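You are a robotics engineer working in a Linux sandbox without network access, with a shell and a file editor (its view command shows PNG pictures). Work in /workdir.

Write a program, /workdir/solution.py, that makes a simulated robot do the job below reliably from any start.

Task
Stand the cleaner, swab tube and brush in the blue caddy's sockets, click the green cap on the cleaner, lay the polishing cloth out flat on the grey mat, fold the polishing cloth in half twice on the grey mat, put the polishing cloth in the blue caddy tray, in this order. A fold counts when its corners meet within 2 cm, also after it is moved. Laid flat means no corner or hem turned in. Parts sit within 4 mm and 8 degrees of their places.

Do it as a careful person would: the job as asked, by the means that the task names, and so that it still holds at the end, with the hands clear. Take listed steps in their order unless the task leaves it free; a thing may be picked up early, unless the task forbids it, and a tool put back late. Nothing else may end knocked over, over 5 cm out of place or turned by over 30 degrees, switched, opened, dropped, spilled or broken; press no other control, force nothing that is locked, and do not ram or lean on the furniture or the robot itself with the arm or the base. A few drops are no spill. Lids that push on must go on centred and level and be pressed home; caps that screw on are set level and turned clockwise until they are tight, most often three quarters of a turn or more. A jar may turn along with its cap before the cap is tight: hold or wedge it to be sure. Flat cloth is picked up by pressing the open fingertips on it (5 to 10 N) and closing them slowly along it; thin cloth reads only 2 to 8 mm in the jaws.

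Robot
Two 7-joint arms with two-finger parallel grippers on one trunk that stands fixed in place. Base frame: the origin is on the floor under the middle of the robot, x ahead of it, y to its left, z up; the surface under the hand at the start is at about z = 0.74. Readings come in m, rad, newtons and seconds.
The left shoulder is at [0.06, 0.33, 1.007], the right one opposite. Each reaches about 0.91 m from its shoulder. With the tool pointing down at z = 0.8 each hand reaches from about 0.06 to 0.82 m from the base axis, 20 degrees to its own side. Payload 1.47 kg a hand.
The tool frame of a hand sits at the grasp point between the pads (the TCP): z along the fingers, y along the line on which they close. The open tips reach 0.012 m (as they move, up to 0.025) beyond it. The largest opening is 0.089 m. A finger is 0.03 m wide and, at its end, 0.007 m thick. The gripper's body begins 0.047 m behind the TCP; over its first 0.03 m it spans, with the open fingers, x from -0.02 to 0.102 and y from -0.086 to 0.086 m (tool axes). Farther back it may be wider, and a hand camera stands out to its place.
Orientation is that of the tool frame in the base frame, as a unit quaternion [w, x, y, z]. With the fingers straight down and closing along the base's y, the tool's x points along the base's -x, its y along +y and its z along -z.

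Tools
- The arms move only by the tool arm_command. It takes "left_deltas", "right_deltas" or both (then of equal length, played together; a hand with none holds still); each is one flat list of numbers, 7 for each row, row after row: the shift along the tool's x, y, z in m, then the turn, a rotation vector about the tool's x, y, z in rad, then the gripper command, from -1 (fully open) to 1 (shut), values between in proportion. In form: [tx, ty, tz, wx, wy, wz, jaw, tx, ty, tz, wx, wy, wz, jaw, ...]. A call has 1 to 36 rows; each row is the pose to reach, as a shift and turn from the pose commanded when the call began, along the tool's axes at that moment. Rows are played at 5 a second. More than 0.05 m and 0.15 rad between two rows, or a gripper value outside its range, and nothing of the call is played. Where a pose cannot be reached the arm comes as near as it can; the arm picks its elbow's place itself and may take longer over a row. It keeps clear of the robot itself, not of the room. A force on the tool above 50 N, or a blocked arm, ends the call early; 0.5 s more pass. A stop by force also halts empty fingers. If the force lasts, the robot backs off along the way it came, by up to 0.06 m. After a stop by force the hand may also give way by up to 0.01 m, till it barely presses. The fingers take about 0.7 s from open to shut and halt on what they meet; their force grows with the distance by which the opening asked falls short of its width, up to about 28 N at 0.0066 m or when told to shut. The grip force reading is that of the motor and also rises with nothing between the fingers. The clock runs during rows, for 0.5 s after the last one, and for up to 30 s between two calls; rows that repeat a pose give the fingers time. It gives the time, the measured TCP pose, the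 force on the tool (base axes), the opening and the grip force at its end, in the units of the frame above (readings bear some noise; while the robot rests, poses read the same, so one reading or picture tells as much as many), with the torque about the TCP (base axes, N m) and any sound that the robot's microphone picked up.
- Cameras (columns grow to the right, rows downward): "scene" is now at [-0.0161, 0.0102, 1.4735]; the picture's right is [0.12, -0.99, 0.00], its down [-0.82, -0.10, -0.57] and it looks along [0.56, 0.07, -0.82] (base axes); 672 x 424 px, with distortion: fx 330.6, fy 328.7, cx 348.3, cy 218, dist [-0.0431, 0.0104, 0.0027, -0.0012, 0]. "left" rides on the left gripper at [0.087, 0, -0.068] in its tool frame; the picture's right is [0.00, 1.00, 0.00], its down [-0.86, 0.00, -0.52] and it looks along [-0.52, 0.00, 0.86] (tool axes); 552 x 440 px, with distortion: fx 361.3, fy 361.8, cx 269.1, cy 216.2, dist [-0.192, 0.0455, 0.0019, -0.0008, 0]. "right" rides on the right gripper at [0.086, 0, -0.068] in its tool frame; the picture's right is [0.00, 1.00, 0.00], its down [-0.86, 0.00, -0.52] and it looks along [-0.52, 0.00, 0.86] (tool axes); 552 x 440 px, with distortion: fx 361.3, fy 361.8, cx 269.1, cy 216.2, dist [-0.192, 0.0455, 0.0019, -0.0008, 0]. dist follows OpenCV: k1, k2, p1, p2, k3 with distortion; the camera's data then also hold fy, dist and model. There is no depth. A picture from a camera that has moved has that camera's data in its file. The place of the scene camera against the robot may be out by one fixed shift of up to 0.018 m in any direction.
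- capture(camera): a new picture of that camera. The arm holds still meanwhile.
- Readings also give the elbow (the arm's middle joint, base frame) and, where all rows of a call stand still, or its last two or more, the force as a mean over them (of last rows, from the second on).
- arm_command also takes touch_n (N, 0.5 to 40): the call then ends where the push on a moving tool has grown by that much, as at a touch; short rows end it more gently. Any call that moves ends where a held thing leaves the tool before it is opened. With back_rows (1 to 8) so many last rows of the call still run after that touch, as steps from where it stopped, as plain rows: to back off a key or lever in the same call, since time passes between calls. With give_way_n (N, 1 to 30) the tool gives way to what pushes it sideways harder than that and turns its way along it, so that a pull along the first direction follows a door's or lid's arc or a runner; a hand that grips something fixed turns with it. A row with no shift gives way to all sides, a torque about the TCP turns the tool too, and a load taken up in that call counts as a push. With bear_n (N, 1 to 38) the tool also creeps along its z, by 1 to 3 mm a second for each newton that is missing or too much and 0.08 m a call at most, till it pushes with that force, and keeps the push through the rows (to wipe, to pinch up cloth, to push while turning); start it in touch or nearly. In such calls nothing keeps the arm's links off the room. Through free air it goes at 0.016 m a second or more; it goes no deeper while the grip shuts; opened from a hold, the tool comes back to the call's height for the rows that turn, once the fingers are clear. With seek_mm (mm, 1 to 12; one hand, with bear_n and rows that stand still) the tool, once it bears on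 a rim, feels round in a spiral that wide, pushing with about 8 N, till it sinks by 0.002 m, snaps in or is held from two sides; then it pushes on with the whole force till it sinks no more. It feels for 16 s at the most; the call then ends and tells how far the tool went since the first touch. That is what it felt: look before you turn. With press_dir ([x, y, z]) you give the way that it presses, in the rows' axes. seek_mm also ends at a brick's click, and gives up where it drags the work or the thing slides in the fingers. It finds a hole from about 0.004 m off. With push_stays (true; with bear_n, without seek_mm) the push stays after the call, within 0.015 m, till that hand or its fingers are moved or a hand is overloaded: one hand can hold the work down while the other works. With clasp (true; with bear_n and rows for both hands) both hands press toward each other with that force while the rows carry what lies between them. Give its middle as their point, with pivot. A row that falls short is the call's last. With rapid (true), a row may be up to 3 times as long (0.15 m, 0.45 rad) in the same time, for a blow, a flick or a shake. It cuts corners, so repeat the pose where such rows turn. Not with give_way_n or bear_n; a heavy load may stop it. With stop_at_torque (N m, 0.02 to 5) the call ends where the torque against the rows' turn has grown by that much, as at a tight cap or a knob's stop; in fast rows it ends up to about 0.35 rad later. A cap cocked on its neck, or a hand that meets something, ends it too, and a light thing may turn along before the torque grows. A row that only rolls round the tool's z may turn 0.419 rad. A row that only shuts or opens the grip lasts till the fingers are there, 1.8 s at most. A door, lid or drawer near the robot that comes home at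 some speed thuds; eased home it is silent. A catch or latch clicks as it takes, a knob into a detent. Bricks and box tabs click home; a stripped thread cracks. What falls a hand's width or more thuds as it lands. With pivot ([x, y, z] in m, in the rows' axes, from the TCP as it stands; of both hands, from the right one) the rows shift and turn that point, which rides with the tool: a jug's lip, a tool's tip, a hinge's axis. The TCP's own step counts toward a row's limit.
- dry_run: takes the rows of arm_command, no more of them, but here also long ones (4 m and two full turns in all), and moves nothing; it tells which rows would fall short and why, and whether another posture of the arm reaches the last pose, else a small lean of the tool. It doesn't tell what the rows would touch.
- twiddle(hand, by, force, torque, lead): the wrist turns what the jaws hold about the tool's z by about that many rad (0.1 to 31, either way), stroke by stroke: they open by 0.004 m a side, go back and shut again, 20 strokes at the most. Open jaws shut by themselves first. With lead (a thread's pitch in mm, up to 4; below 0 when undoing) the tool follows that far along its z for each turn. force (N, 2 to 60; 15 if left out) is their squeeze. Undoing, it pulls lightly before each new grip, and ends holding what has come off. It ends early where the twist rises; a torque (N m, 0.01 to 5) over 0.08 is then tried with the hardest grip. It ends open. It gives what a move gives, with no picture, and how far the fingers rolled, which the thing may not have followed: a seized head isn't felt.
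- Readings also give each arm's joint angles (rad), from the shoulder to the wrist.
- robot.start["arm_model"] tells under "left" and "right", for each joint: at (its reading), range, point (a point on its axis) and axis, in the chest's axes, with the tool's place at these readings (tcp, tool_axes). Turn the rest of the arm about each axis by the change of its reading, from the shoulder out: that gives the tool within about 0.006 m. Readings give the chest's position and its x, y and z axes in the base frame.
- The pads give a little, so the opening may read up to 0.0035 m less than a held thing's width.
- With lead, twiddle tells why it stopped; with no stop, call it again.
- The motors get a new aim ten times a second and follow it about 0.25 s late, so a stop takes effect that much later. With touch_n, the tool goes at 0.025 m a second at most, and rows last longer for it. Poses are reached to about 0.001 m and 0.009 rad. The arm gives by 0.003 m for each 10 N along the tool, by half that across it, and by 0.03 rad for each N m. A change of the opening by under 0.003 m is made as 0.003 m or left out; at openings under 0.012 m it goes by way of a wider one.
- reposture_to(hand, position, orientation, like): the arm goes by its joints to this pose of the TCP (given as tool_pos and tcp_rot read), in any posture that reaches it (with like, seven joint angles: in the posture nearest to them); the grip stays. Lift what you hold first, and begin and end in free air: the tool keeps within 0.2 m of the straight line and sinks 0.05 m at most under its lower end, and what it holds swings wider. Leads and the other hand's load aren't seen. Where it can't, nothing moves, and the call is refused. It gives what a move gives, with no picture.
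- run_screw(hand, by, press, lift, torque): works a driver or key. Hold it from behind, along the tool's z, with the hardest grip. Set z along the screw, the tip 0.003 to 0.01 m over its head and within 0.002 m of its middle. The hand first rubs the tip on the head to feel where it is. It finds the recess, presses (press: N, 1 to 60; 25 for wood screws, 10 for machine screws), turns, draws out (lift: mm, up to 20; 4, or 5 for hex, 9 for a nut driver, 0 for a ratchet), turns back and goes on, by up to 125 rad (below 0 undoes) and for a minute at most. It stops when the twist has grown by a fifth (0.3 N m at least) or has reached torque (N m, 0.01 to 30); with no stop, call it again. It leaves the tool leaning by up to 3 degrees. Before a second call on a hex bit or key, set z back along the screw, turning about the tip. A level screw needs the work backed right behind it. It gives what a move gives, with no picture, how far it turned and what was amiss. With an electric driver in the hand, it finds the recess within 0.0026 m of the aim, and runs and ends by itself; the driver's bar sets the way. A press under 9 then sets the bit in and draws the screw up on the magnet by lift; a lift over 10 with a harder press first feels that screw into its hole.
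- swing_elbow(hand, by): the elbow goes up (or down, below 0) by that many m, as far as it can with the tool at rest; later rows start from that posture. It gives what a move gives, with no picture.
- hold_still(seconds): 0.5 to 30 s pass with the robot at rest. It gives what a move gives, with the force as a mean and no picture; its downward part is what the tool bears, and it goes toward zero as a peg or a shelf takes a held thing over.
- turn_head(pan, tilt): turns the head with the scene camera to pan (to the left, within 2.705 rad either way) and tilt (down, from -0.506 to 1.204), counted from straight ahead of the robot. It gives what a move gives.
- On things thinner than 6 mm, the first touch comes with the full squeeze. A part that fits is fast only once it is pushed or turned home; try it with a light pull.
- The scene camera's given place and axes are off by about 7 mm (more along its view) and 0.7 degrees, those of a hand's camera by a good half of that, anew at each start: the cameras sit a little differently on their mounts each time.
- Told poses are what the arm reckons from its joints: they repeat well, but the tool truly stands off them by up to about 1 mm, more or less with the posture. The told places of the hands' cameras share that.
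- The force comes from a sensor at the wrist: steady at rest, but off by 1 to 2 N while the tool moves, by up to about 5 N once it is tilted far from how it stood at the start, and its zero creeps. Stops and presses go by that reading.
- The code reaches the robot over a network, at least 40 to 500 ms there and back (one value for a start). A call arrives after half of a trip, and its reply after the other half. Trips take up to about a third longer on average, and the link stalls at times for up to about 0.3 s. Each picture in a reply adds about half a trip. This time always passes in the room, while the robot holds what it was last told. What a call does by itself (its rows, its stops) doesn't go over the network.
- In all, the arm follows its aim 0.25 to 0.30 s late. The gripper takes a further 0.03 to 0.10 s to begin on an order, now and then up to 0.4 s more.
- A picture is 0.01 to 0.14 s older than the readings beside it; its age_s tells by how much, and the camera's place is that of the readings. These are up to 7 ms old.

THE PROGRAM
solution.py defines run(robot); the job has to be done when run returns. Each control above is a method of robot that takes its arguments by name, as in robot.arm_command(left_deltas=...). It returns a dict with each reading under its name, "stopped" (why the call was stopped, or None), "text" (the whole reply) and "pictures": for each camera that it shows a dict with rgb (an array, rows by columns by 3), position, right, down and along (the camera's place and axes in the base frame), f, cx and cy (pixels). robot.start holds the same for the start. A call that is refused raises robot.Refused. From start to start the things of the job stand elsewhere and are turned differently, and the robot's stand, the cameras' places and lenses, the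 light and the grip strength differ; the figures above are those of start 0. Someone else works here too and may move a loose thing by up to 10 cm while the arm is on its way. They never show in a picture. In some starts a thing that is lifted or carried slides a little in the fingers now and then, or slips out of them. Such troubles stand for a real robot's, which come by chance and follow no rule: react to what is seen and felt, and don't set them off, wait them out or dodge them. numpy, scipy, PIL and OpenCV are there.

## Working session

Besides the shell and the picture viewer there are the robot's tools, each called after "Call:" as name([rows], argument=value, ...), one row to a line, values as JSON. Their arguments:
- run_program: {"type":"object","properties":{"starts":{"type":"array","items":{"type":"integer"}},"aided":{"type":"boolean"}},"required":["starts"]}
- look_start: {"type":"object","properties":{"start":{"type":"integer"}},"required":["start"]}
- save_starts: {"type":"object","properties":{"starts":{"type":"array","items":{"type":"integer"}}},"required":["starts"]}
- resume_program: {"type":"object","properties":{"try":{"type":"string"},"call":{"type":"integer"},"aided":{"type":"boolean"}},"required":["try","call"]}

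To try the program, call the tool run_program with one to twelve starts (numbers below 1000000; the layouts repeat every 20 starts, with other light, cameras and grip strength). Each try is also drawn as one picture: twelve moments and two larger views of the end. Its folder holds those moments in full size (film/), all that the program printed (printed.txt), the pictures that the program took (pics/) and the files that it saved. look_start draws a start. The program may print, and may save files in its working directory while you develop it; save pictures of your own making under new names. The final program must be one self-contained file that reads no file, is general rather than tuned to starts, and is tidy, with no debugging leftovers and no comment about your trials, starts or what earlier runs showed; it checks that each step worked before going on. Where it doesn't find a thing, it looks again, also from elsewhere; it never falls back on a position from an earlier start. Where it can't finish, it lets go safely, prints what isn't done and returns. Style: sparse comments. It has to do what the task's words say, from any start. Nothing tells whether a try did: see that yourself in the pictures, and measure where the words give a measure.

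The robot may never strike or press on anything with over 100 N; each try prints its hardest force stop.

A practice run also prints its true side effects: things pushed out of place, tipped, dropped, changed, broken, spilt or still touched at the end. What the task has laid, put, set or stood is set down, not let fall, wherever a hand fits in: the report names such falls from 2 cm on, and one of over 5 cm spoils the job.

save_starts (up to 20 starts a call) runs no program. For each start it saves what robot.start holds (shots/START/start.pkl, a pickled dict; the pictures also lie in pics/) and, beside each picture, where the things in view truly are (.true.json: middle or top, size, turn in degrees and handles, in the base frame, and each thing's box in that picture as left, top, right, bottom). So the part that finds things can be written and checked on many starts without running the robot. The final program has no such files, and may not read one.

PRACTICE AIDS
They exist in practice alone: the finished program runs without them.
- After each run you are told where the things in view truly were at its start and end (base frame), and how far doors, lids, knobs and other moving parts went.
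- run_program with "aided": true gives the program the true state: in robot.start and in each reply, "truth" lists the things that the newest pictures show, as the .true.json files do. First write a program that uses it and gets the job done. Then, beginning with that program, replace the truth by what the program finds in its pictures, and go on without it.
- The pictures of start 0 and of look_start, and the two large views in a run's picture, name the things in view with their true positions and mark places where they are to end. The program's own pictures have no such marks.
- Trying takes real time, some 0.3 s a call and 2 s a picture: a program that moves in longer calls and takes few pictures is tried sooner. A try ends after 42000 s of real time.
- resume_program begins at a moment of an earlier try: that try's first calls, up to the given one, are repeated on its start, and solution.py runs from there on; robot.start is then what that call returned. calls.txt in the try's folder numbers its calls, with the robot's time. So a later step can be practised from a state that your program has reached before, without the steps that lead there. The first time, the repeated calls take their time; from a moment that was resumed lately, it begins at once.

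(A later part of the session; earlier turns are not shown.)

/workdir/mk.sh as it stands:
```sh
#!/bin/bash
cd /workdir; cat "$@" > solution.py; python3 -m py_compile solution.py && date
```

```bash
cd /workdir; ls; wc -l src/*.py; cat build.sh
```

```text
__pycache__
build.sh
exp
mk.sh
pics
rl.sh
runs
shots
solution.py
src
start0
tc.py
ti.py
tl.py
tmp
tools_k.py
tools_m.py
tools_s.py
tools_side.py
tools_v.py
tv.py
  243 src/a_core.py
  110 src/b_mat.py
   73 src/c_caddy.py
  114 src/c_cloth_see.py
  132 src/c_items_see.py
  115 src/d_bench.py
  209 src/d_items.py
  388 src/e_cloth.py
  208 src/e_fold.py
   61 src/z_dev.py
 1653 total
#!/bin/bash
./mk.sh src/a_core.py src/b_mat.py src/c_*.py src/d_*.py src/e_*.py "$@"
```

```bash
cd /workdir; cat src/e_fold.py
```

```text
class Folding(Spreading):
    """Each fold lifts the cloth by its middle line, so that both halves hang alike."""

    def corners_in_space(self, outline):
        """The four corners, which may curl up, from this picture and a second one from the side."""
        second = self.view(self.left, outline.centre, np.pi / 2, 0.45, 0.42)
        if not second.corners or np.linalg.norm(second.centre - outline.centre) > 0.01:
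            return None
        points = []
        for tip, other in zip(outline.quad(), second.quad()):
            rays = [(o.view.origin, unit(lifted(p, o.z) - o.view.origin)) for o, p in ((outline, tip), (second, other))]
            across = [np.eye(3) - np.outer(ray, ray) for _, ray in rays]
            points.append(np.linalg.solve(sum(across), sum(a @ origin for a, (origin, _) in zip(across, rays))))
        return np.array(points)

    def fold_once(self, outline):
        """Hang the cloth from the middles of its side hems and lay it down, the fold away from the robot."""
        corners = self.corners_in_space(outline)
        if corners is None:
            return False
        tips = corners[:, :2]
        a, b = (tips[0] + tips[1]) / 2, (tips[2] + tips[3]) / 2
        across = unit(b - a)
        taken = self.pinch(self.pair_grips(Spot(a + 0.02 * across, perp(tips[1] - tips[0])),
                                           Spot(b - 0.02 * across, perp(tips[2] - tips[3]))))
        if taken:
            self.hoist(WORK_LINE, 0.19)
            self.lay(WORK_LINE, 0.15, 0.04)
            self.where = self.mat.point(-0.03, WORK_LINE)[:2]
        self.release(0.03)
        return taken

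    def is_halved(self, outline):
        short, long = outline.size()
        return 0.143 < short < 0.157 and 0.288 < long < 0.306 and outline.area > 0.96 * short * long

    def is_quartered(self, outline):
        short, long = outline.size()
        return (0.144 < short and long < 0.163 and outline.area > max(0.92 * short * long, 0.0212)
                and outline.chamfer(outline.quad()[3]) < 0.0215)

    def middle_line(self, outline):
        """The middle of the halved cloth's fold, the way out across it, and the left hand's yaw for a ridge that way."""
        tips = outline.quad()
        out = unit(perp(tips[0] + tips[1] - tips[2] - tips[3]))
        return (tips[1] + tips[2]) / 2, out, nearest_turn(bearing(out), np.pi, np.pi)

    def raise_ridge(self, outline):
        """At the fold a pinch takes both layers; lifted a little there, they stand up as a ridge."""
        hand, (fold, out, yaw) = self.left, self.middle_line(outline)
        taken = self.pinch({hand: hand.tips_at(lifted(fold - 0.017 * out, self.mat.z), yaw, 0.04)})
        if taken:
            hand.go(*[hand.at(z=self.mat.z + up) for up in (0.07, 0.07, 0.062)], step=0.012)
        self.release()
        return taken

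    def take_ridge(self, outline):
        """Crease the ridge at its open end, so that the layers lie close there, then pinch its middle."""
        hand, tips, (_, out, yaw) = self.left, outline.quad(), self.middle_line(outline)
        end, middle = (tips[0] + tips[3]) / 2 + 0.018 * out, tips.mean(0)

        def poses(xy, gaps, ups):
            return [hand.tips_at(lifted(xy, self.mat.z + up), yaw, gap) for gap, up in np.broadcast(gaps, ups)]
        self.bench.approach({hand: poses(end, 0.06, 0.0)[0]}, 0.015)
        hand.go(*poses(end, 0.06, 0.009), *poses(end, np.r_[np.linspace(0.054, 0, 10), 0, 0, 0], 0.007)); log('PINCH', 'hem', [hand.width])
        hand.go(*poses(end, 0.0, (0.03, 0.03, 0.025)), step=0.012)
        hand.go(*poses(end, (0.01, 0.02, 0.03, 0.04), 0.025), *poses(middle, 0.05, (0.025, 0.014)), step=0.02)
        hand.go(*poses(middle, np.r_[np.linspace(0.044, 0, 8), 0, 0, 0], 0.012))
        hand.go(hand.at(z=hand.position[2] + 0.03), step=0.015)
        hand.busy = True; log('PINCH', 'mid', [hand.width])
        return 0.003 < hand.width < 0.008

    def fold_again(self, outline):
        """Hang the halved cloth from its ridge, lay it down and swing it round, the fold towards the tray."""
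        taken = self.take_ridge(outline)
        if taken:
            left, end, radius = 0.05, 0.12, 0.115
            here = self.take_up(self.left.pose[3] - self.mat.angle - 1.5 * np.pi)
            self.carry((*here, 0.165, self.swing), step=0.025)
            self.comb(left, 0.14, (end - 0.15, left, 0.025, 0), (end - 0.03, left, 0.014, 0), (end, left, 0.012, 0))
            arc = [(end - radius * (1 - np.cos(t)), left - radius * np.sin(t), 0.012, -t)
                   for t in np.linspace(0, np.pi / 2, 13)[1:]]
            self.carry(*arc, (end - radius, left - radius - 0.02, 0.008, -np.pi / 2), step=0.02)
            self.where = self.mat.point(0, -0.02)[:2]; log('PINCH', 'end', [self.left.width])
        self.release(0.03)
        return taken

    def pat(self, outline):
        """Hold the stack's four corners down for a while, to take the curl out of them."""
        hand, tip = self.left, outline.quad()[3]
        inward = unit(outline.centre - tip)
        yaw = nearest_turn(bearing(perp(inward)), hand.easy_yaw(tip), np.pi)

        def pose(inset, up, gap=0.0):
            return hand.tips_at(lifted(tip + inset * inward, self.mat.z + up), yaw, gap, limit=0.645)
        if not self.bench.approach({hand: pose(0.035, 0)}, 0.03):
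            hand.go(pose(0.028, 0.014), pose(0.015, 0.008), step=0.006)
            hand.grip([0.0] * 8, bear_n=5, push_stays=True)
            self.bench.call("hold_still", seconds=25)
            hand.go(pose(0.015, 0.009), *[pose(0.015, up, 0.02) for up in (0.012, 0.012, 0.04)])
        return True

    def scoop(self, outline, reach):
        """One finger pins the stack this far from its fold while the other pushes the fold up against it."""
        hand, tips, wide, lean = self.right, outline.quad(), reach + 0.005, 0.17
        fold, out = (tips[0] + tips[1]) / 2, -perp(unit(tips[1] - tips[0]))
        near = outline.ring[np.abs((outline.ring - fold) @ perp(out)) < 0.015]
        fold = fold + ((near - fold) @ out).max() * out
        yaw = nearest_turn(bearing(perp(out)), -np.pi, np.pi)

        def pose(gap, up):
            return hand.tips_at(lifted(fold + (gap / 2 - reach) * out, self.mat.z + up), yaw, gap, -lean * out, 0.645)
        self.bench.approach({hand: pose(wide, 0)}, 0.012)
        hand.grip([wide] * 7, bear_n=8)
        low = hand.tips[2] - self.mat.z - 0.002
        hand.go(*[pose(gap, low - lean * (wide - gap) / 2) for gap in np.r_[np.linspace(wide, 0, 9), 0, 0]])
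        hand.go(hand.at(z=self.mat.z + 0.05), step=0.015)
        hand.busy = True; log('PINCH', 'scoop', [hand.width])
        self.take_up(yaw - self.mat.angle + np.pi)
        return hand.width > 0.003

    def stow(self, outline, reach):
        """Draw the stack by its fold over the caddy's wall into the tray."""
        taken = self.scoop(outline, reach)
        if taken:
            ahead, left = self.mat.local(self.caddy.tray)
            self.carry((ahead, left + 0.16, 0.075, 0), (ahead, left + 0.06, 0.075, 0), (ahead, left, 0.045, 0),
                       (ahead, left - 0.063, 0.014, 0), step=0.025)
            self.where = self.caddy.tray; log('PINCH', 'in', [self.right.width])
        self.release(0.034)
        return taken

    def in_tray(self, outline):
        return np.abs(self.caddy.local(outline.ring) - self.caddy.local(self.caddy.tray)).max() < Caddy.TRAY / 2 + 0.002

    def fetch(self, outline):
        """Bring the cloth back from the tray to the mat."""
        hand, xy = self.right, self.caddy.point(-0.045, np.clip(self.caddy.local(outline.centre)[1], -0.05, 0.05))
        if self.pinch({hand: hand.tips_at(lifted(xy, self.mat.z + FLOOR_HEIGHT), self.mat.angle - np.pi / 2, PINCH_GAP)}):
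            here = self.take_up(0.0)
            self.carry((*here, 0.2, 0), (0, -0.05, 0.2, 0), (0, 0.1, 0.02, 0), step=0.025)
            self.where = self.mat.centre
        self.release()

    def unfold(self, outline):
        """Take a spoilt fold apart by its top corner."""
        tips = outline.quad()
        if self.caddy.covers(outline.centre):
            self.fetch(outline)
        elif outline.area < 0.03:
            self.open_up(self.grips({self.left: corner_spot(outline, tips[3], unit(tips[0] - tips[3]), 1)}))

    def fold_twice(self, outline):
        """From flat to folded twice. Returns the outline that this leaves, and whether it is right."""
        for action, check in ((self.fold_once, self.is_halved), (self.raise_ridge, None),
                              (self.fold_again, None), (self.pat, self.is_quartered)):
            done = action(outline)
            outline = self.look()
            log_fold(self, action.__name__, outline)
            if not done or check and not check(outline):
                return outline, False
        return outline, True

    def put_away(self, outline):
        """From folded twice to the tray. Returns the outline that this leaves, and whether it is right."""
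        for reach in (0.022, 0.026, 0.03):
            taken = self.stow(outline, reach)
            outline = self.look()
            log_fold(self, 'stow', outline)
            if taken or not self.is_quartered(outline):
                break
        return outline, self.is_quartered(outline) and self.in_tray(outline)


# ---------------------------------------------------------------- the job

def do_job(bench, todo):
    bench.survey()
    packing = Packing(bench)
    packing.find_caddy()
    for item in Packing.ORDER:
        packing.place(item)
        todo.pop(0)
    cloth = Folding(bench, packing.find_caddy())
    while todo:
        outline, good = cloth.fold_twice(cloth.spread())
        if good:
            cloth.caddy = packing.find_caddy()
            outline, good = cloth.put_away(outline)
        if good:
            todo.clear()
        else:
            log('ACT redo')
            cloth.unfold(outline)


def run(robot):
    bench = Bench(robot)
    todo = [f"stand the {item.name} in its socket" for item in Packing.ORDER[:3]]
    todo += ["click the cap on the cleaner", "lay the cloth flat, fold it twice and put it in the tray"]
    try:
        do_job(bench, todo)
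    except (Unfinished, robot.Refused) as trouble:
        print(f"Stopped, because {trouble}. Not done: {'; '.join(todo)}.")
    if bench.mat:
        bench.park(*bench.hands)
```

```bash
cd /workdir; cat src/e_cloth.py
```

```text
# ---------------------------------------------------------------- handling the cloth

PINCH_GAP = 0.036
HOLDING = 0.0007
WRIST_TRAVEL = 2.85
WORK_LINE = 0.015


class Spot:
    """Where to pinch, and the direction of the ridge that the pinch raises."""

    def __init__(self, xy, ridge):
        self.xy, self.ridge = np.asarray(xy, float), unit(np.asarray(ridge, float))


def edge_spot(outline, tip, way, distance):
    """On the outline this far from tip, counter-clockwise for way 1, with the ridge across the edge."""
    index = np.argmin(np.linalg.norm(outline.ring - tip, axis=1)) + way * int(1000 * distance)
    before, here, after = outline.ring[(index + np.array([-15, 0, 15])) % len(outline.ring)]
    inward = perp(unit(after - before))
    return Spot(here + 0.017 * inward, inward)


def corner_spot(outline, tip, along, way):
    """Next to a corner, with the ridge along the hem that leaves it this way if there is room for that."""
    xy = tip + 0.019 * along + 0.04 * way * perp(along)
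    if outline.depth(xy + 0.018 * way * perp(along)) > 0.008:
        return Spot(xy, along)
    return edge_spot(outline, tip, way, 0.05)


def tip_spot(outline, tip):
    inward = unit(outline.ring[np.linalg.norm(outline.ring - tip, axis=1) < 0.06].mean(0) - tip)
    return Spot(tip + 0.032 * inward, inward)


class Cloth:
    """The moves that the hands make with the cloth.

    Held cloth is carried through stations (ahead, left, up, swing) in the mat's frame: the place of
    the middle between the fingertips, and how far the held line is turned from lying across the mat.
    """

    def __init__(self, bench, caddy):
        self.bench, self.mat, self.caddy = bench, bench.mat, caddy
        self.left, self.right = bench.hands
        self.where = self.mat.point(0, 0.2)[:2]
        self.yaws, self.span, self.swing = {}, 0.0, 0.0
        self.rounds = iter(range(55))

    def view(self, hand, where, turn=0.0, slant=0.12, height=0.46):
        aim = lifted(where, self.mat.z)
        yaw = nearest_turn(self.mat.angle + np.pi + turn, hand.easy_yaw(aim))
        self.bench.alone(hand, hand.leaned(hand.viewpoint(aim, height, yaw, slant)))
        return Outline(hand.look(), where, self.mat.z + 0.001)

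    def look(self, hand=None):
        for _ in range(3):
            where = self.where
            outline = self.view(hand or (self.left if self.mat.local(where)[1] > -0.15 else self.right), where)
            if not outline.corners:
                raise Unfinished("the cloth is not in sight")
            self.where = outline.centre
            if np.abs(self.where - where).max() < 0.06 and not outline.is_cut():
                break
        return outline

    def is_clear(self, xy, yaw):
        """Whether a hand down on the table keeps off the wall, the caddy and what stands in it."""
        body = xy + np.array([[0, 0.06], [0, -0.06], [-0.04, 0], [-0.08, 0]]) @ [heading(yaw), perp(heading(yaw))]
        tall = np.array([self.caddy.socket(item) for item in Packing.ORDER])
        return (self.mat.local(xy)[0] < 0.22 and not self.caddy.covers(xy, 0.035)
                and np.linalg.norm(body[:, None] - tall, axis=-1).min() > 0.052)

    def yaws_for(self, routes):
        """Starting yaws that suit the wrists and keep the hands clear, or None.

        A hand's route is a list of places, each with a yaw that is good up to half turns.
        """
        def options(hand):
            route = routes[hand]
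            for turn in np.pi * np.arange(-3, 4):
                strain = max(abs(yaw + turn - hand.easy_yaw(xy)) for xy, yaw in route)
                if strain < WRIST_TRAVEL and all(self.is_clear(xy, yaw + turn) for xy, yaw in route):
                    yield strain, np.r_[route[0][0], self.mat.z, route[0][1] + turn]
        choices = []
        for choice in itertools.product(*map(options, routes)):
            strains, poses = zip(*choice)
            pair = poses + tuple(hand.pose for hand in self.bench.hands if hand.busy)
            apart = hands_gap(*pair) if len(pair) > 1 else 1.0
            if apart > 0.14:
                choices.append((sum(strains) - 17 * apart, [pose[3] for pose in poses]))
        return dict(zip(routes, min(choices)[1])) if choices else None

    def grips(self, spots, ends=None, swing=0.0, gap=PINCH_GAP):
        """Poses on the spots from which the hands can go through their ends, turned back by swing, or None."""
        yaws = self.yaws_for({hand: [(spot.xy, bearing(spot.ridge))] + [
            (self.mat.point(*end)[:2], bearing(spot.ridge) - swing) for end in (ends[hand] if ends else ())]
            for hand, spot in spots.items()})
        return yaws and {hand: hand.tips_at(lifted(spot.xy, self.mat.z), yaws[hand], gap, limit=0.645)
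                         for hand, spot in spots.items()}

    def pair_grips(self, a, b):
        """Poses on two spots, each for the hand that suits it, or None."""
        ends = {hand: [(ahead, WORK_LINE + 0.125 * hand.side) for ahead in (self.bench.edge - 0.04, 0.07)]
                for hand in self.bench.hands}
        choices = []
        for left, right in ((a, b), (b, a)):
            swing = nearest_turn(bearing(left.xy - right.xy) - bearing(self.mat.left), 0.0)
            poses = self.grips({self.left: left, self.right: right}, ends, swing)
            if poses and abs(swing) < 1.9:
                choices.append((abs(swing) + 6 * max(np.linalg.norm(p[4:6]) for p in poses.values()), poses))
        return min(choices, key=lambda choice: choice[0])[1] if choices else None

    def pinch(self, poses):
        """Press the open fingertips on the cloth, close them slowly and lift a little."""
        if not poses or self.bench.approach(poses, 0.008):
            log('STOP', 'pinch', bool(poses))
            return False
        hands, closing = list(poses), [1] * 7 + [0.83, 0.67, 0.5, 0.33, 0.17, 0, 0, 0]
        for attempt in range(3):
            if attempt:
                poses = {h: h.at(p, xy=p[:2] + 0.007 * unit(self.where - p[:2]), gap=0.05) for h, p in poses.items()}
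                self.bench.move({h: [h.at(z=p[2] + 0.015), h.at(p, z=p[2] + 0.015), h.at(p, z=p[2] + 0.006)]
                                 for h, p in poses.items()})
            self.bench.move({h: [h.at(gap=p[6] * t) for t in closing] for h, p in poses.items()}, bear_n=8)
            poses = {h: p for h, p in poses.items() if h.width < HOLDING}
            if not poses:
                break
        self.bench.move({h: [h.at(z=h.position[2] + (0.01 if poses else 0.03))] for h in hands}, step=0.015)
        for hand in hands:
            hand.busy = True
        log('PINCH', attempt, [h.width for h in hands])
        return self.holds()

    def holds(self):
        return all(hand.width > HOLDING for hand in self.bench.hands if hand.busy)

    def take_up(self, swing=None):
        """Begin to carry what is pinched."""
        hands = [hand for hand in self.bench.hands if hand.busy]
        line = hands[0].tips[:2] - hands[-1].tips[:2]
        self.span = np.linalg.norm(line)
        self.swing = nearest_turn(bearing(line) - bearing(self.mat.left), 0.0) if swing is None else swing
        self.yaws = {hand: hand.pose[3] - self.swing for hand in hands}
        return self.mat.local((hands[0].tips + hands[-1].tips) / 2)

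    def carry(self, *stations, step=0.04, **options):
        def pose(hand, ahead, left, up, swing):
            aside = hand.side * self.span / 2 * perp(heading(self.mat.angle + swing))
            return hand.tips_at(self.mat.point(ahead, left, up) + lifted(aside, 0), self.yaws[hand] + swing, 0.0)
        stop = self.bench.move({h: [pose(h, *s) for s in stations] for h in self.yaws}, step=step, **options)
        if stop and not options:
            log('STOP', stop)
            self.bench.move({h: [pose(h, *stations[-1])] for h in self.yaws}, step=step)

    def hoist(self, left, up):
        """Lift the cloth with both hands until it hangs across the mat, and pull it taut."""
        start, end = np.r_[self.take_up(), 0.03, self.swing], np.array([-0.1, left, up, 0.0])
        self.span = min(self.span - 0.012, 0.26)
        self.carry(*[np.r_[start + (end - start) * t] + [0, 0, 0.25 * up * np.sin(np.pi * t), 0]
                     for t in (0.2, 0.4, 0.6, 0.8, 1)])
        self.span = 0.42
        self.carry(end, step=0.008, touch_n=2.2)
        self.span = np.linalg.norm(self.left.tips - self.right.tips) - 0.007
        log('SPAN', self.span, self.left.width, self.right.width)

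    def comb(self, left, hang, *onwards):
        """Hang the cloth in front of the table and draw it up over the edge, which straightens its hem."""
        edge = self.bench.edge
        self.carry((edge - 0.042, left, hang + 0.04, 0), (edge - 0.042, left, 0.55 * hang, 0))
        self.carry((edge + 0.018, left, 0.48 * hang, 0), *onwards, step=0.025)

    def lay(self, left, hang, end):
        self.comb(left, hang, (end - 0.15, left, 0.2 * hang, 0), (end - 0.03, left, 0.013, 0), (end, left, 0.004, 0))

    def release(self, gap=0.04):
        hands = [hand for hand in self.bench.hands if hand.busy]
        if hands:
            self.bench.move({h: [h.at(gap=gap * t) for t in (0.25, 0.5, 0.75, 1, 1)]
                             + [h.at(gap=gap, z=h.position[2] + 0.02)] for h in hands})
        for hand in hands:
            hand.busy = False

    def plough(self, strokes):
        """Turn flaps out: one finger pins the cloth behind the flap while the other opens against it.

        A stroke is the flap's edge, the direction and the flap's length.
        """
        def pose(hand, gap, up, glide=0.0):
            edge, way, _ = strokes[hand]
            middle = lifted(edge + (gap / 2 - 0.026 + glide) * way, self.mat.z + up + 0.015 * gap)
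            return hand.tips_at(middle, yaws[hand], gap, 0.03 * way, 0.645)
        yaws = self.yaws_for({hand: [(edge + run * way, bearing(perp(way))) for run in (-0.02, 2 * length - 0.03)]
                              for hand, (edge, way, length) in strokes.items()})
        if not yaws or self.bench.approach({h: pose(h, 0.012, 0) for h in strokes}, 0.006):
            log('STOP', 'plough', yaws)
            return
        self.bench.move({h: [h.pose] * 8 for h in strokes}, bear_n=4)
        low = {h: h.position[2] - pose(h, 0.012, 0)[2] - 0.0012 for h in strokes}; log('LOW', low.values())
        self.bench.move({h: [pose(h, gap, low[h]) for gap in np.r_[0.012, np.linspace(0.012, OPEN, 22), OPEN]] for h in strokes})
        self.bench.move({h: [pose(h, OPEN, low[h] + 0.003), *[pose(h, OPEN, low[h] + up, max(0.025, 2 * length - 0.06))
                                                              for up in (0.003, 0.03)]]
                         for h, (_, _, length) in strokes.items()}, step=0.012)

    def press(self, lines):
        """Press each hand's shut fingers on the start of its line and slide them to its end."""
        def pose(hand, k, up, gap=0.0):
            return hand.tips_at(lifted(lines[hand][k], self.mat.z + up), yaws[hand], gap, limit=0.645)
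        for turn in (np.pi / 2, 0.0):
            yaws = self.yaws_for({hand: [(xy, self.mat.angle + turn) for xy in line] for hand, line in lines.items()})
            if yaws:
                break
        if not yaws or self.bench.approach({h: pose(h, 0, 0) for h in lines}, 0.008):
            log('STOP', 'press', yaws)
            return
        self.bench.move({h: [pose(h, 0, 0.003), pose(h, 0, 0), pose(h, 0, 0), pose(h, 1, 0)] for h in lines}, step=0.01)
        self.bench.move({h: [pose(h, 1, 0.006), *[pose(h, 1, up, 0.02) for up in (0.008, 0.008, 0.04)]] for h in lines})


class Spreading(Cloth):
    """From a heap to a flat square."""

    def draw_out(self, grip):
        """Hang the cloth from one spot and lay it out at full length. The left hand keeps hold."""
        if not self.pinch(grip):
            return False
        self.take_up(self.left.pose[3] - nearest_turn(self.mat.angle, self.left.easy_yaw(self.mat.centre), np.pi))
        here = self.mat.local(self.left.tips)
        self.carry((*here, 0.3, self.swing), (-0.03, -0.12, 0.43, 0), (-0.03, -0.12, 0.43, 0))
        self.carry((-0.03, -0.12, 0.4, 0), (-0.03, -0.07, 0.365, 0), (-0.03, 0.26, 0.03, 0), (-0.03, 0.29, 0.015, 0), step=0.025)
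        self.where = self.mat.point(-0.03, 0.05)[:2]
        return self.holds()

    def head_grips(self, outline, by_corner):
        """Poses in which the left hand can take the cloth by an end, the likeliest first."""
        corners = [c for c in outline.corners if c.square and min(c.lengths) > 0.07 and by_corner]
        spots = [corner_spot(outline, c.tip, c.edges[0], 1) for c in sorted(corners, key=lambda c: -min(c.lengths))]
        tips = sorted(outline.ring[::10], key=lambda tip: -np.linalg.norm(tip - outline.centre))
        grips = [self.grips({self.left: spot}) for spot in spots + [tip_spot(outline, tip) for tip in tips]]
        return [grip for grip in grips if grip and np.linalg.norm(grip[self.left][4:6]) < 0.1]

    def tail_spot(self, outline, head):
        """A point on the edge some way from the end opposite head, well off the line between the two."""
        tail = outline.farthest(head)
        corner = outline.corner_near(tail, 0.02)
        options = [edge_spot(outline, tail, 1 - 2 * k, distance) for k in (0, 1)
                   for distance in np.arange(0.06, max(corner.lengths[k] - 0.02 if corner else 0, 0.125), 0.01)]
        options = [spot for spot in options if np.linalg.norm(spot.xy - head) > 0.2]
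        return max(options, default=tip_spot(outline, tail),
                   key=lambda s: abs((s.xy - head) @ perp(unit(tail - head))) + 0.25 * np.linalg.norm(s.xy - tail))

    def open_up(self, grip):
        """Lay the cloth so that its lowest corners come out."""
        if self.draw_out(grip):
            outline = self.view(self.right, self.mat.point(-0.02, 0.0)[:2]); log('SEE tail')
            ends = {self.right: [(ahead, -0.09) for ahead in (self.bench.edge - 0.04, 0.1)]}
            if outline.corners and self.pinch(self.grips({self.right: self.tail_spot(outline, self.left.tips[:2])}, ends)):
                self.hoist(0.04, 0.33)
                self.lay(0.04, 0.26, 0.1)
                self.where = self.mat.point(0.0, 0.04)[:2]
        self.release()

    def lay_by_edge(self, grips):
        """Hang the cloth from two spots on one hem and lay it on the mat. Returns whether they were taken."""
        taken = self.pinch(grips)
        if taken:
            self.hoist(WORK_LINE, 0.31)
            self.lay(WORK_LINE, 0.27, 0.068)
            self.where = self.mat.point(-0.03, WORK_LINE)[:2]
        self.release()
        return taken

    def edge_grips(self, outline):
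        """Poses in which both hands can take a hem, the likeliest first."""
        pairs = []
        for a, b in sorted(outline.hems(), key=self.hem_cost):
            along = unit(b.tip - a.tip)
            pairs.append((corner_spot(outline, a.tip, along, 1), corner_spot(outline, b.tip, -along, -1)))
        edges = [(c, k) for c in outline.corners for k in (0, 1)
                 if 70 < c.angle < 115 and c.blunt < 0.02 and c.lengths[k] > 0.2]
        for corner, k in sorted(edges, key=lambda e: -min(e[0].lengths[e[1]], 0.27) + 3 * e[0].blunt):
            along, way = unit(corner.ends[k] - corner.tip), 1 - 2 * k
            pairs.append((corner_spot(outline, corner.tip, along, way),
                          edge_spot(outline, corner.tip, way, min(corner.lengths[k] - 0.015, 0.25))))
        return [grips for grips in itertools.starmap(self.pair_grips, pairs) if grips and outline.area > 0.045]

    def hem_cost(self, hem):
        a, b = hem
        far = max(min(np.linalg.norm(c.tip - h.shoulder[:2]) for h in self.bench.hands) for c in hem)
        return (1 - abs(self.mat.left @ unit(a.tip - b.tip)) + 60 * max(a.blunt, b.blunt)
                + (perp(b.tip - a.tip) @ self.mat.ahead < -0.2) + 20 * max(far - 0.7, 0) + (abs(a.angle - 90) + abs(b.angle - 90)) / 100)

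    def turned_in(self, outline, hem):
        """Where the two corners opposite this hem should be, for those that are not there."""
        a, b = hem
        inward = perp(unit(b.tip - a.tip))
        missing = []
        for corner, k in ((a, 1), (b, 0)):
            side = unit(corner.ends[k] - corner.tip) if corner.lengths[k] > 0.12 else inward
            place = corner.tip + (CLOTH_SIDE - 0.005) * unit(side if side @ inward > 0.95 else inward)
            found = outline.corner_near(place, 0.035)
            if not (found and found.angle < 108 and found.blunt < 0.008
                    and np.linalg.norm(found.tip - corner.tip) > CLOTH_SIDE - 0.024):
                missing.append(place)
        return missing

    def turn_out(self, outline, hem, missing):
        a, b = sorted((hem[0].tip, hem[1].tip), key=lambda tip: -tip @ self.mat.left)
        inward = perp(unit(hem[1].tip - hem[0].tip))

        def stroke(place, way):
            length = 0.001 * next((k for k in range(90) if outline.depth(place - 0.001 * k * way) > 0), 90)
            flap = min(length, 0.046) if len(missing) == 2 else length
            return place - (length + flap) * way, way, flap
        if len(missing) == 1:
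            place, = missing
            hand = self.left if self.mat.local(place)[1] > 0 else self.right
            self.plough({hand: stroke(place, unit(place - (a + b) / 2 - CLOTH_SIDE / 2 * inward))})
            return
        log('LIP')
        self.plough({hand: stroke(tip + 0.035 * hand.side * unit(b - a) + 0.293 * inward, inward)
                     for hand, tip in zip(self.bench.hands, (a, b))})

    def smooth(self, outline):
        """Draw the wrinkles out along the near and the far hem."""
        tips = outline.quad()
        for right, left in ((0, 3), (1, 2)):
            ends = {self.left: tips[left], self.right: tips[right]}
            starts = {hand: tip + 0.045 * unit(outline.centre - tip) for hand, tip in ends.items()}
            self.press({hand: (starts[hand], (starts[hand] + ends[hand]) / 2) for hand in ends})

    def shift(self, outline):
        """Slide the cloth to the middle of the mat, and square to it."""
        tips = self.mat.local(outline.quad())
        middle, side = tips.mean(0), unit(tips[2] + tips[3] - tips[0] - tips[1])
        lead = np.clip(-4 * middle[0], -0.08, 0.08)
        self.press({hand: (self.mat.point(*middle + 0.125 * hand.side * side - lead * perp(side))[:2],
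                           self.mat.point(lead, WORK_LINE + 0.127 * hand.side)[:2]) for hand in self.bench.hands})
        self.where = self.mat.centre

    def is_square(self, outline):
        tips = outline.quad()
        corners = [outline.corner_near(tip, 0.012) for tip in tips]
        return (all(c and c.angle < 108 and c.blunt < 0.008 for c in corners)
                and np.linalg.norm(tips - np.roll(tips, 1, 0), axis=1).min() > CLOTH_SIDE - 0.02)

    def spread(self):
        wiped = smoothed = shifted = failed = opened = 0
        laid_from = 0.0
        for _ in self.rounds:
            outline = self.look()
            grips = self.edge_grips(outline)
            log_spread(self, outline, grips)
            share = outline.area / CLOTH_SIDE ** 2
            flat = self.is_square(outline) and share > (0.92 if smoothed else 0.935)
            overhang = np.abs(self.mat.local(outline.ring)).max() - MAT_SIDE / 2
            if flat and overhang < (0.015 if shifted else 0.003):
                return outline
            if over_budget(): break  # DEV
            hem = min(outline.hems(), key=lambda h: len(self.turned_in(outline, h)) + 0.1 * self.hem_cost(h), default=None)
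            nearly = hem and share > 0.72
            missing = self.turned_in(outline, hem) if nearly else []
            if flat and shifted < 3:
                shifted += 1; log('ACT shift')
                self.shift(outline)
            elif missing and wiped < 2:
                wiped += 1; log('ACT wipe', missing)
                self.turn_out(outline, hem, missing)
            elif nearly and not missing and not smoothed:
                smoothed += 1; log('ACT smooth')
                self.smooth(outline)
            elif grips and failed < 2 and (nearly or outline.area > laid_from + 0.004):
                log('ACT hem', failed)
                if self.lay_by_edge(grips[failed % len(grips)]):
                    wiped, smoothed, shifted, failed, laid_from = 0, 0, 0, 0, outline.area
                else:
                    failed += 1
            else:
                wiped, smoothed, shifted, failed, laid_from = 0, 0, 0, 0, 0.0; log('ACT open')
                opened += 1
                heads = self.head_grips(outline, opened % 3 > 0)
                if not heads:
                    break
                self.open_up(heads[0])
        raise Unfinished("the cloth is not laid flat")
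```

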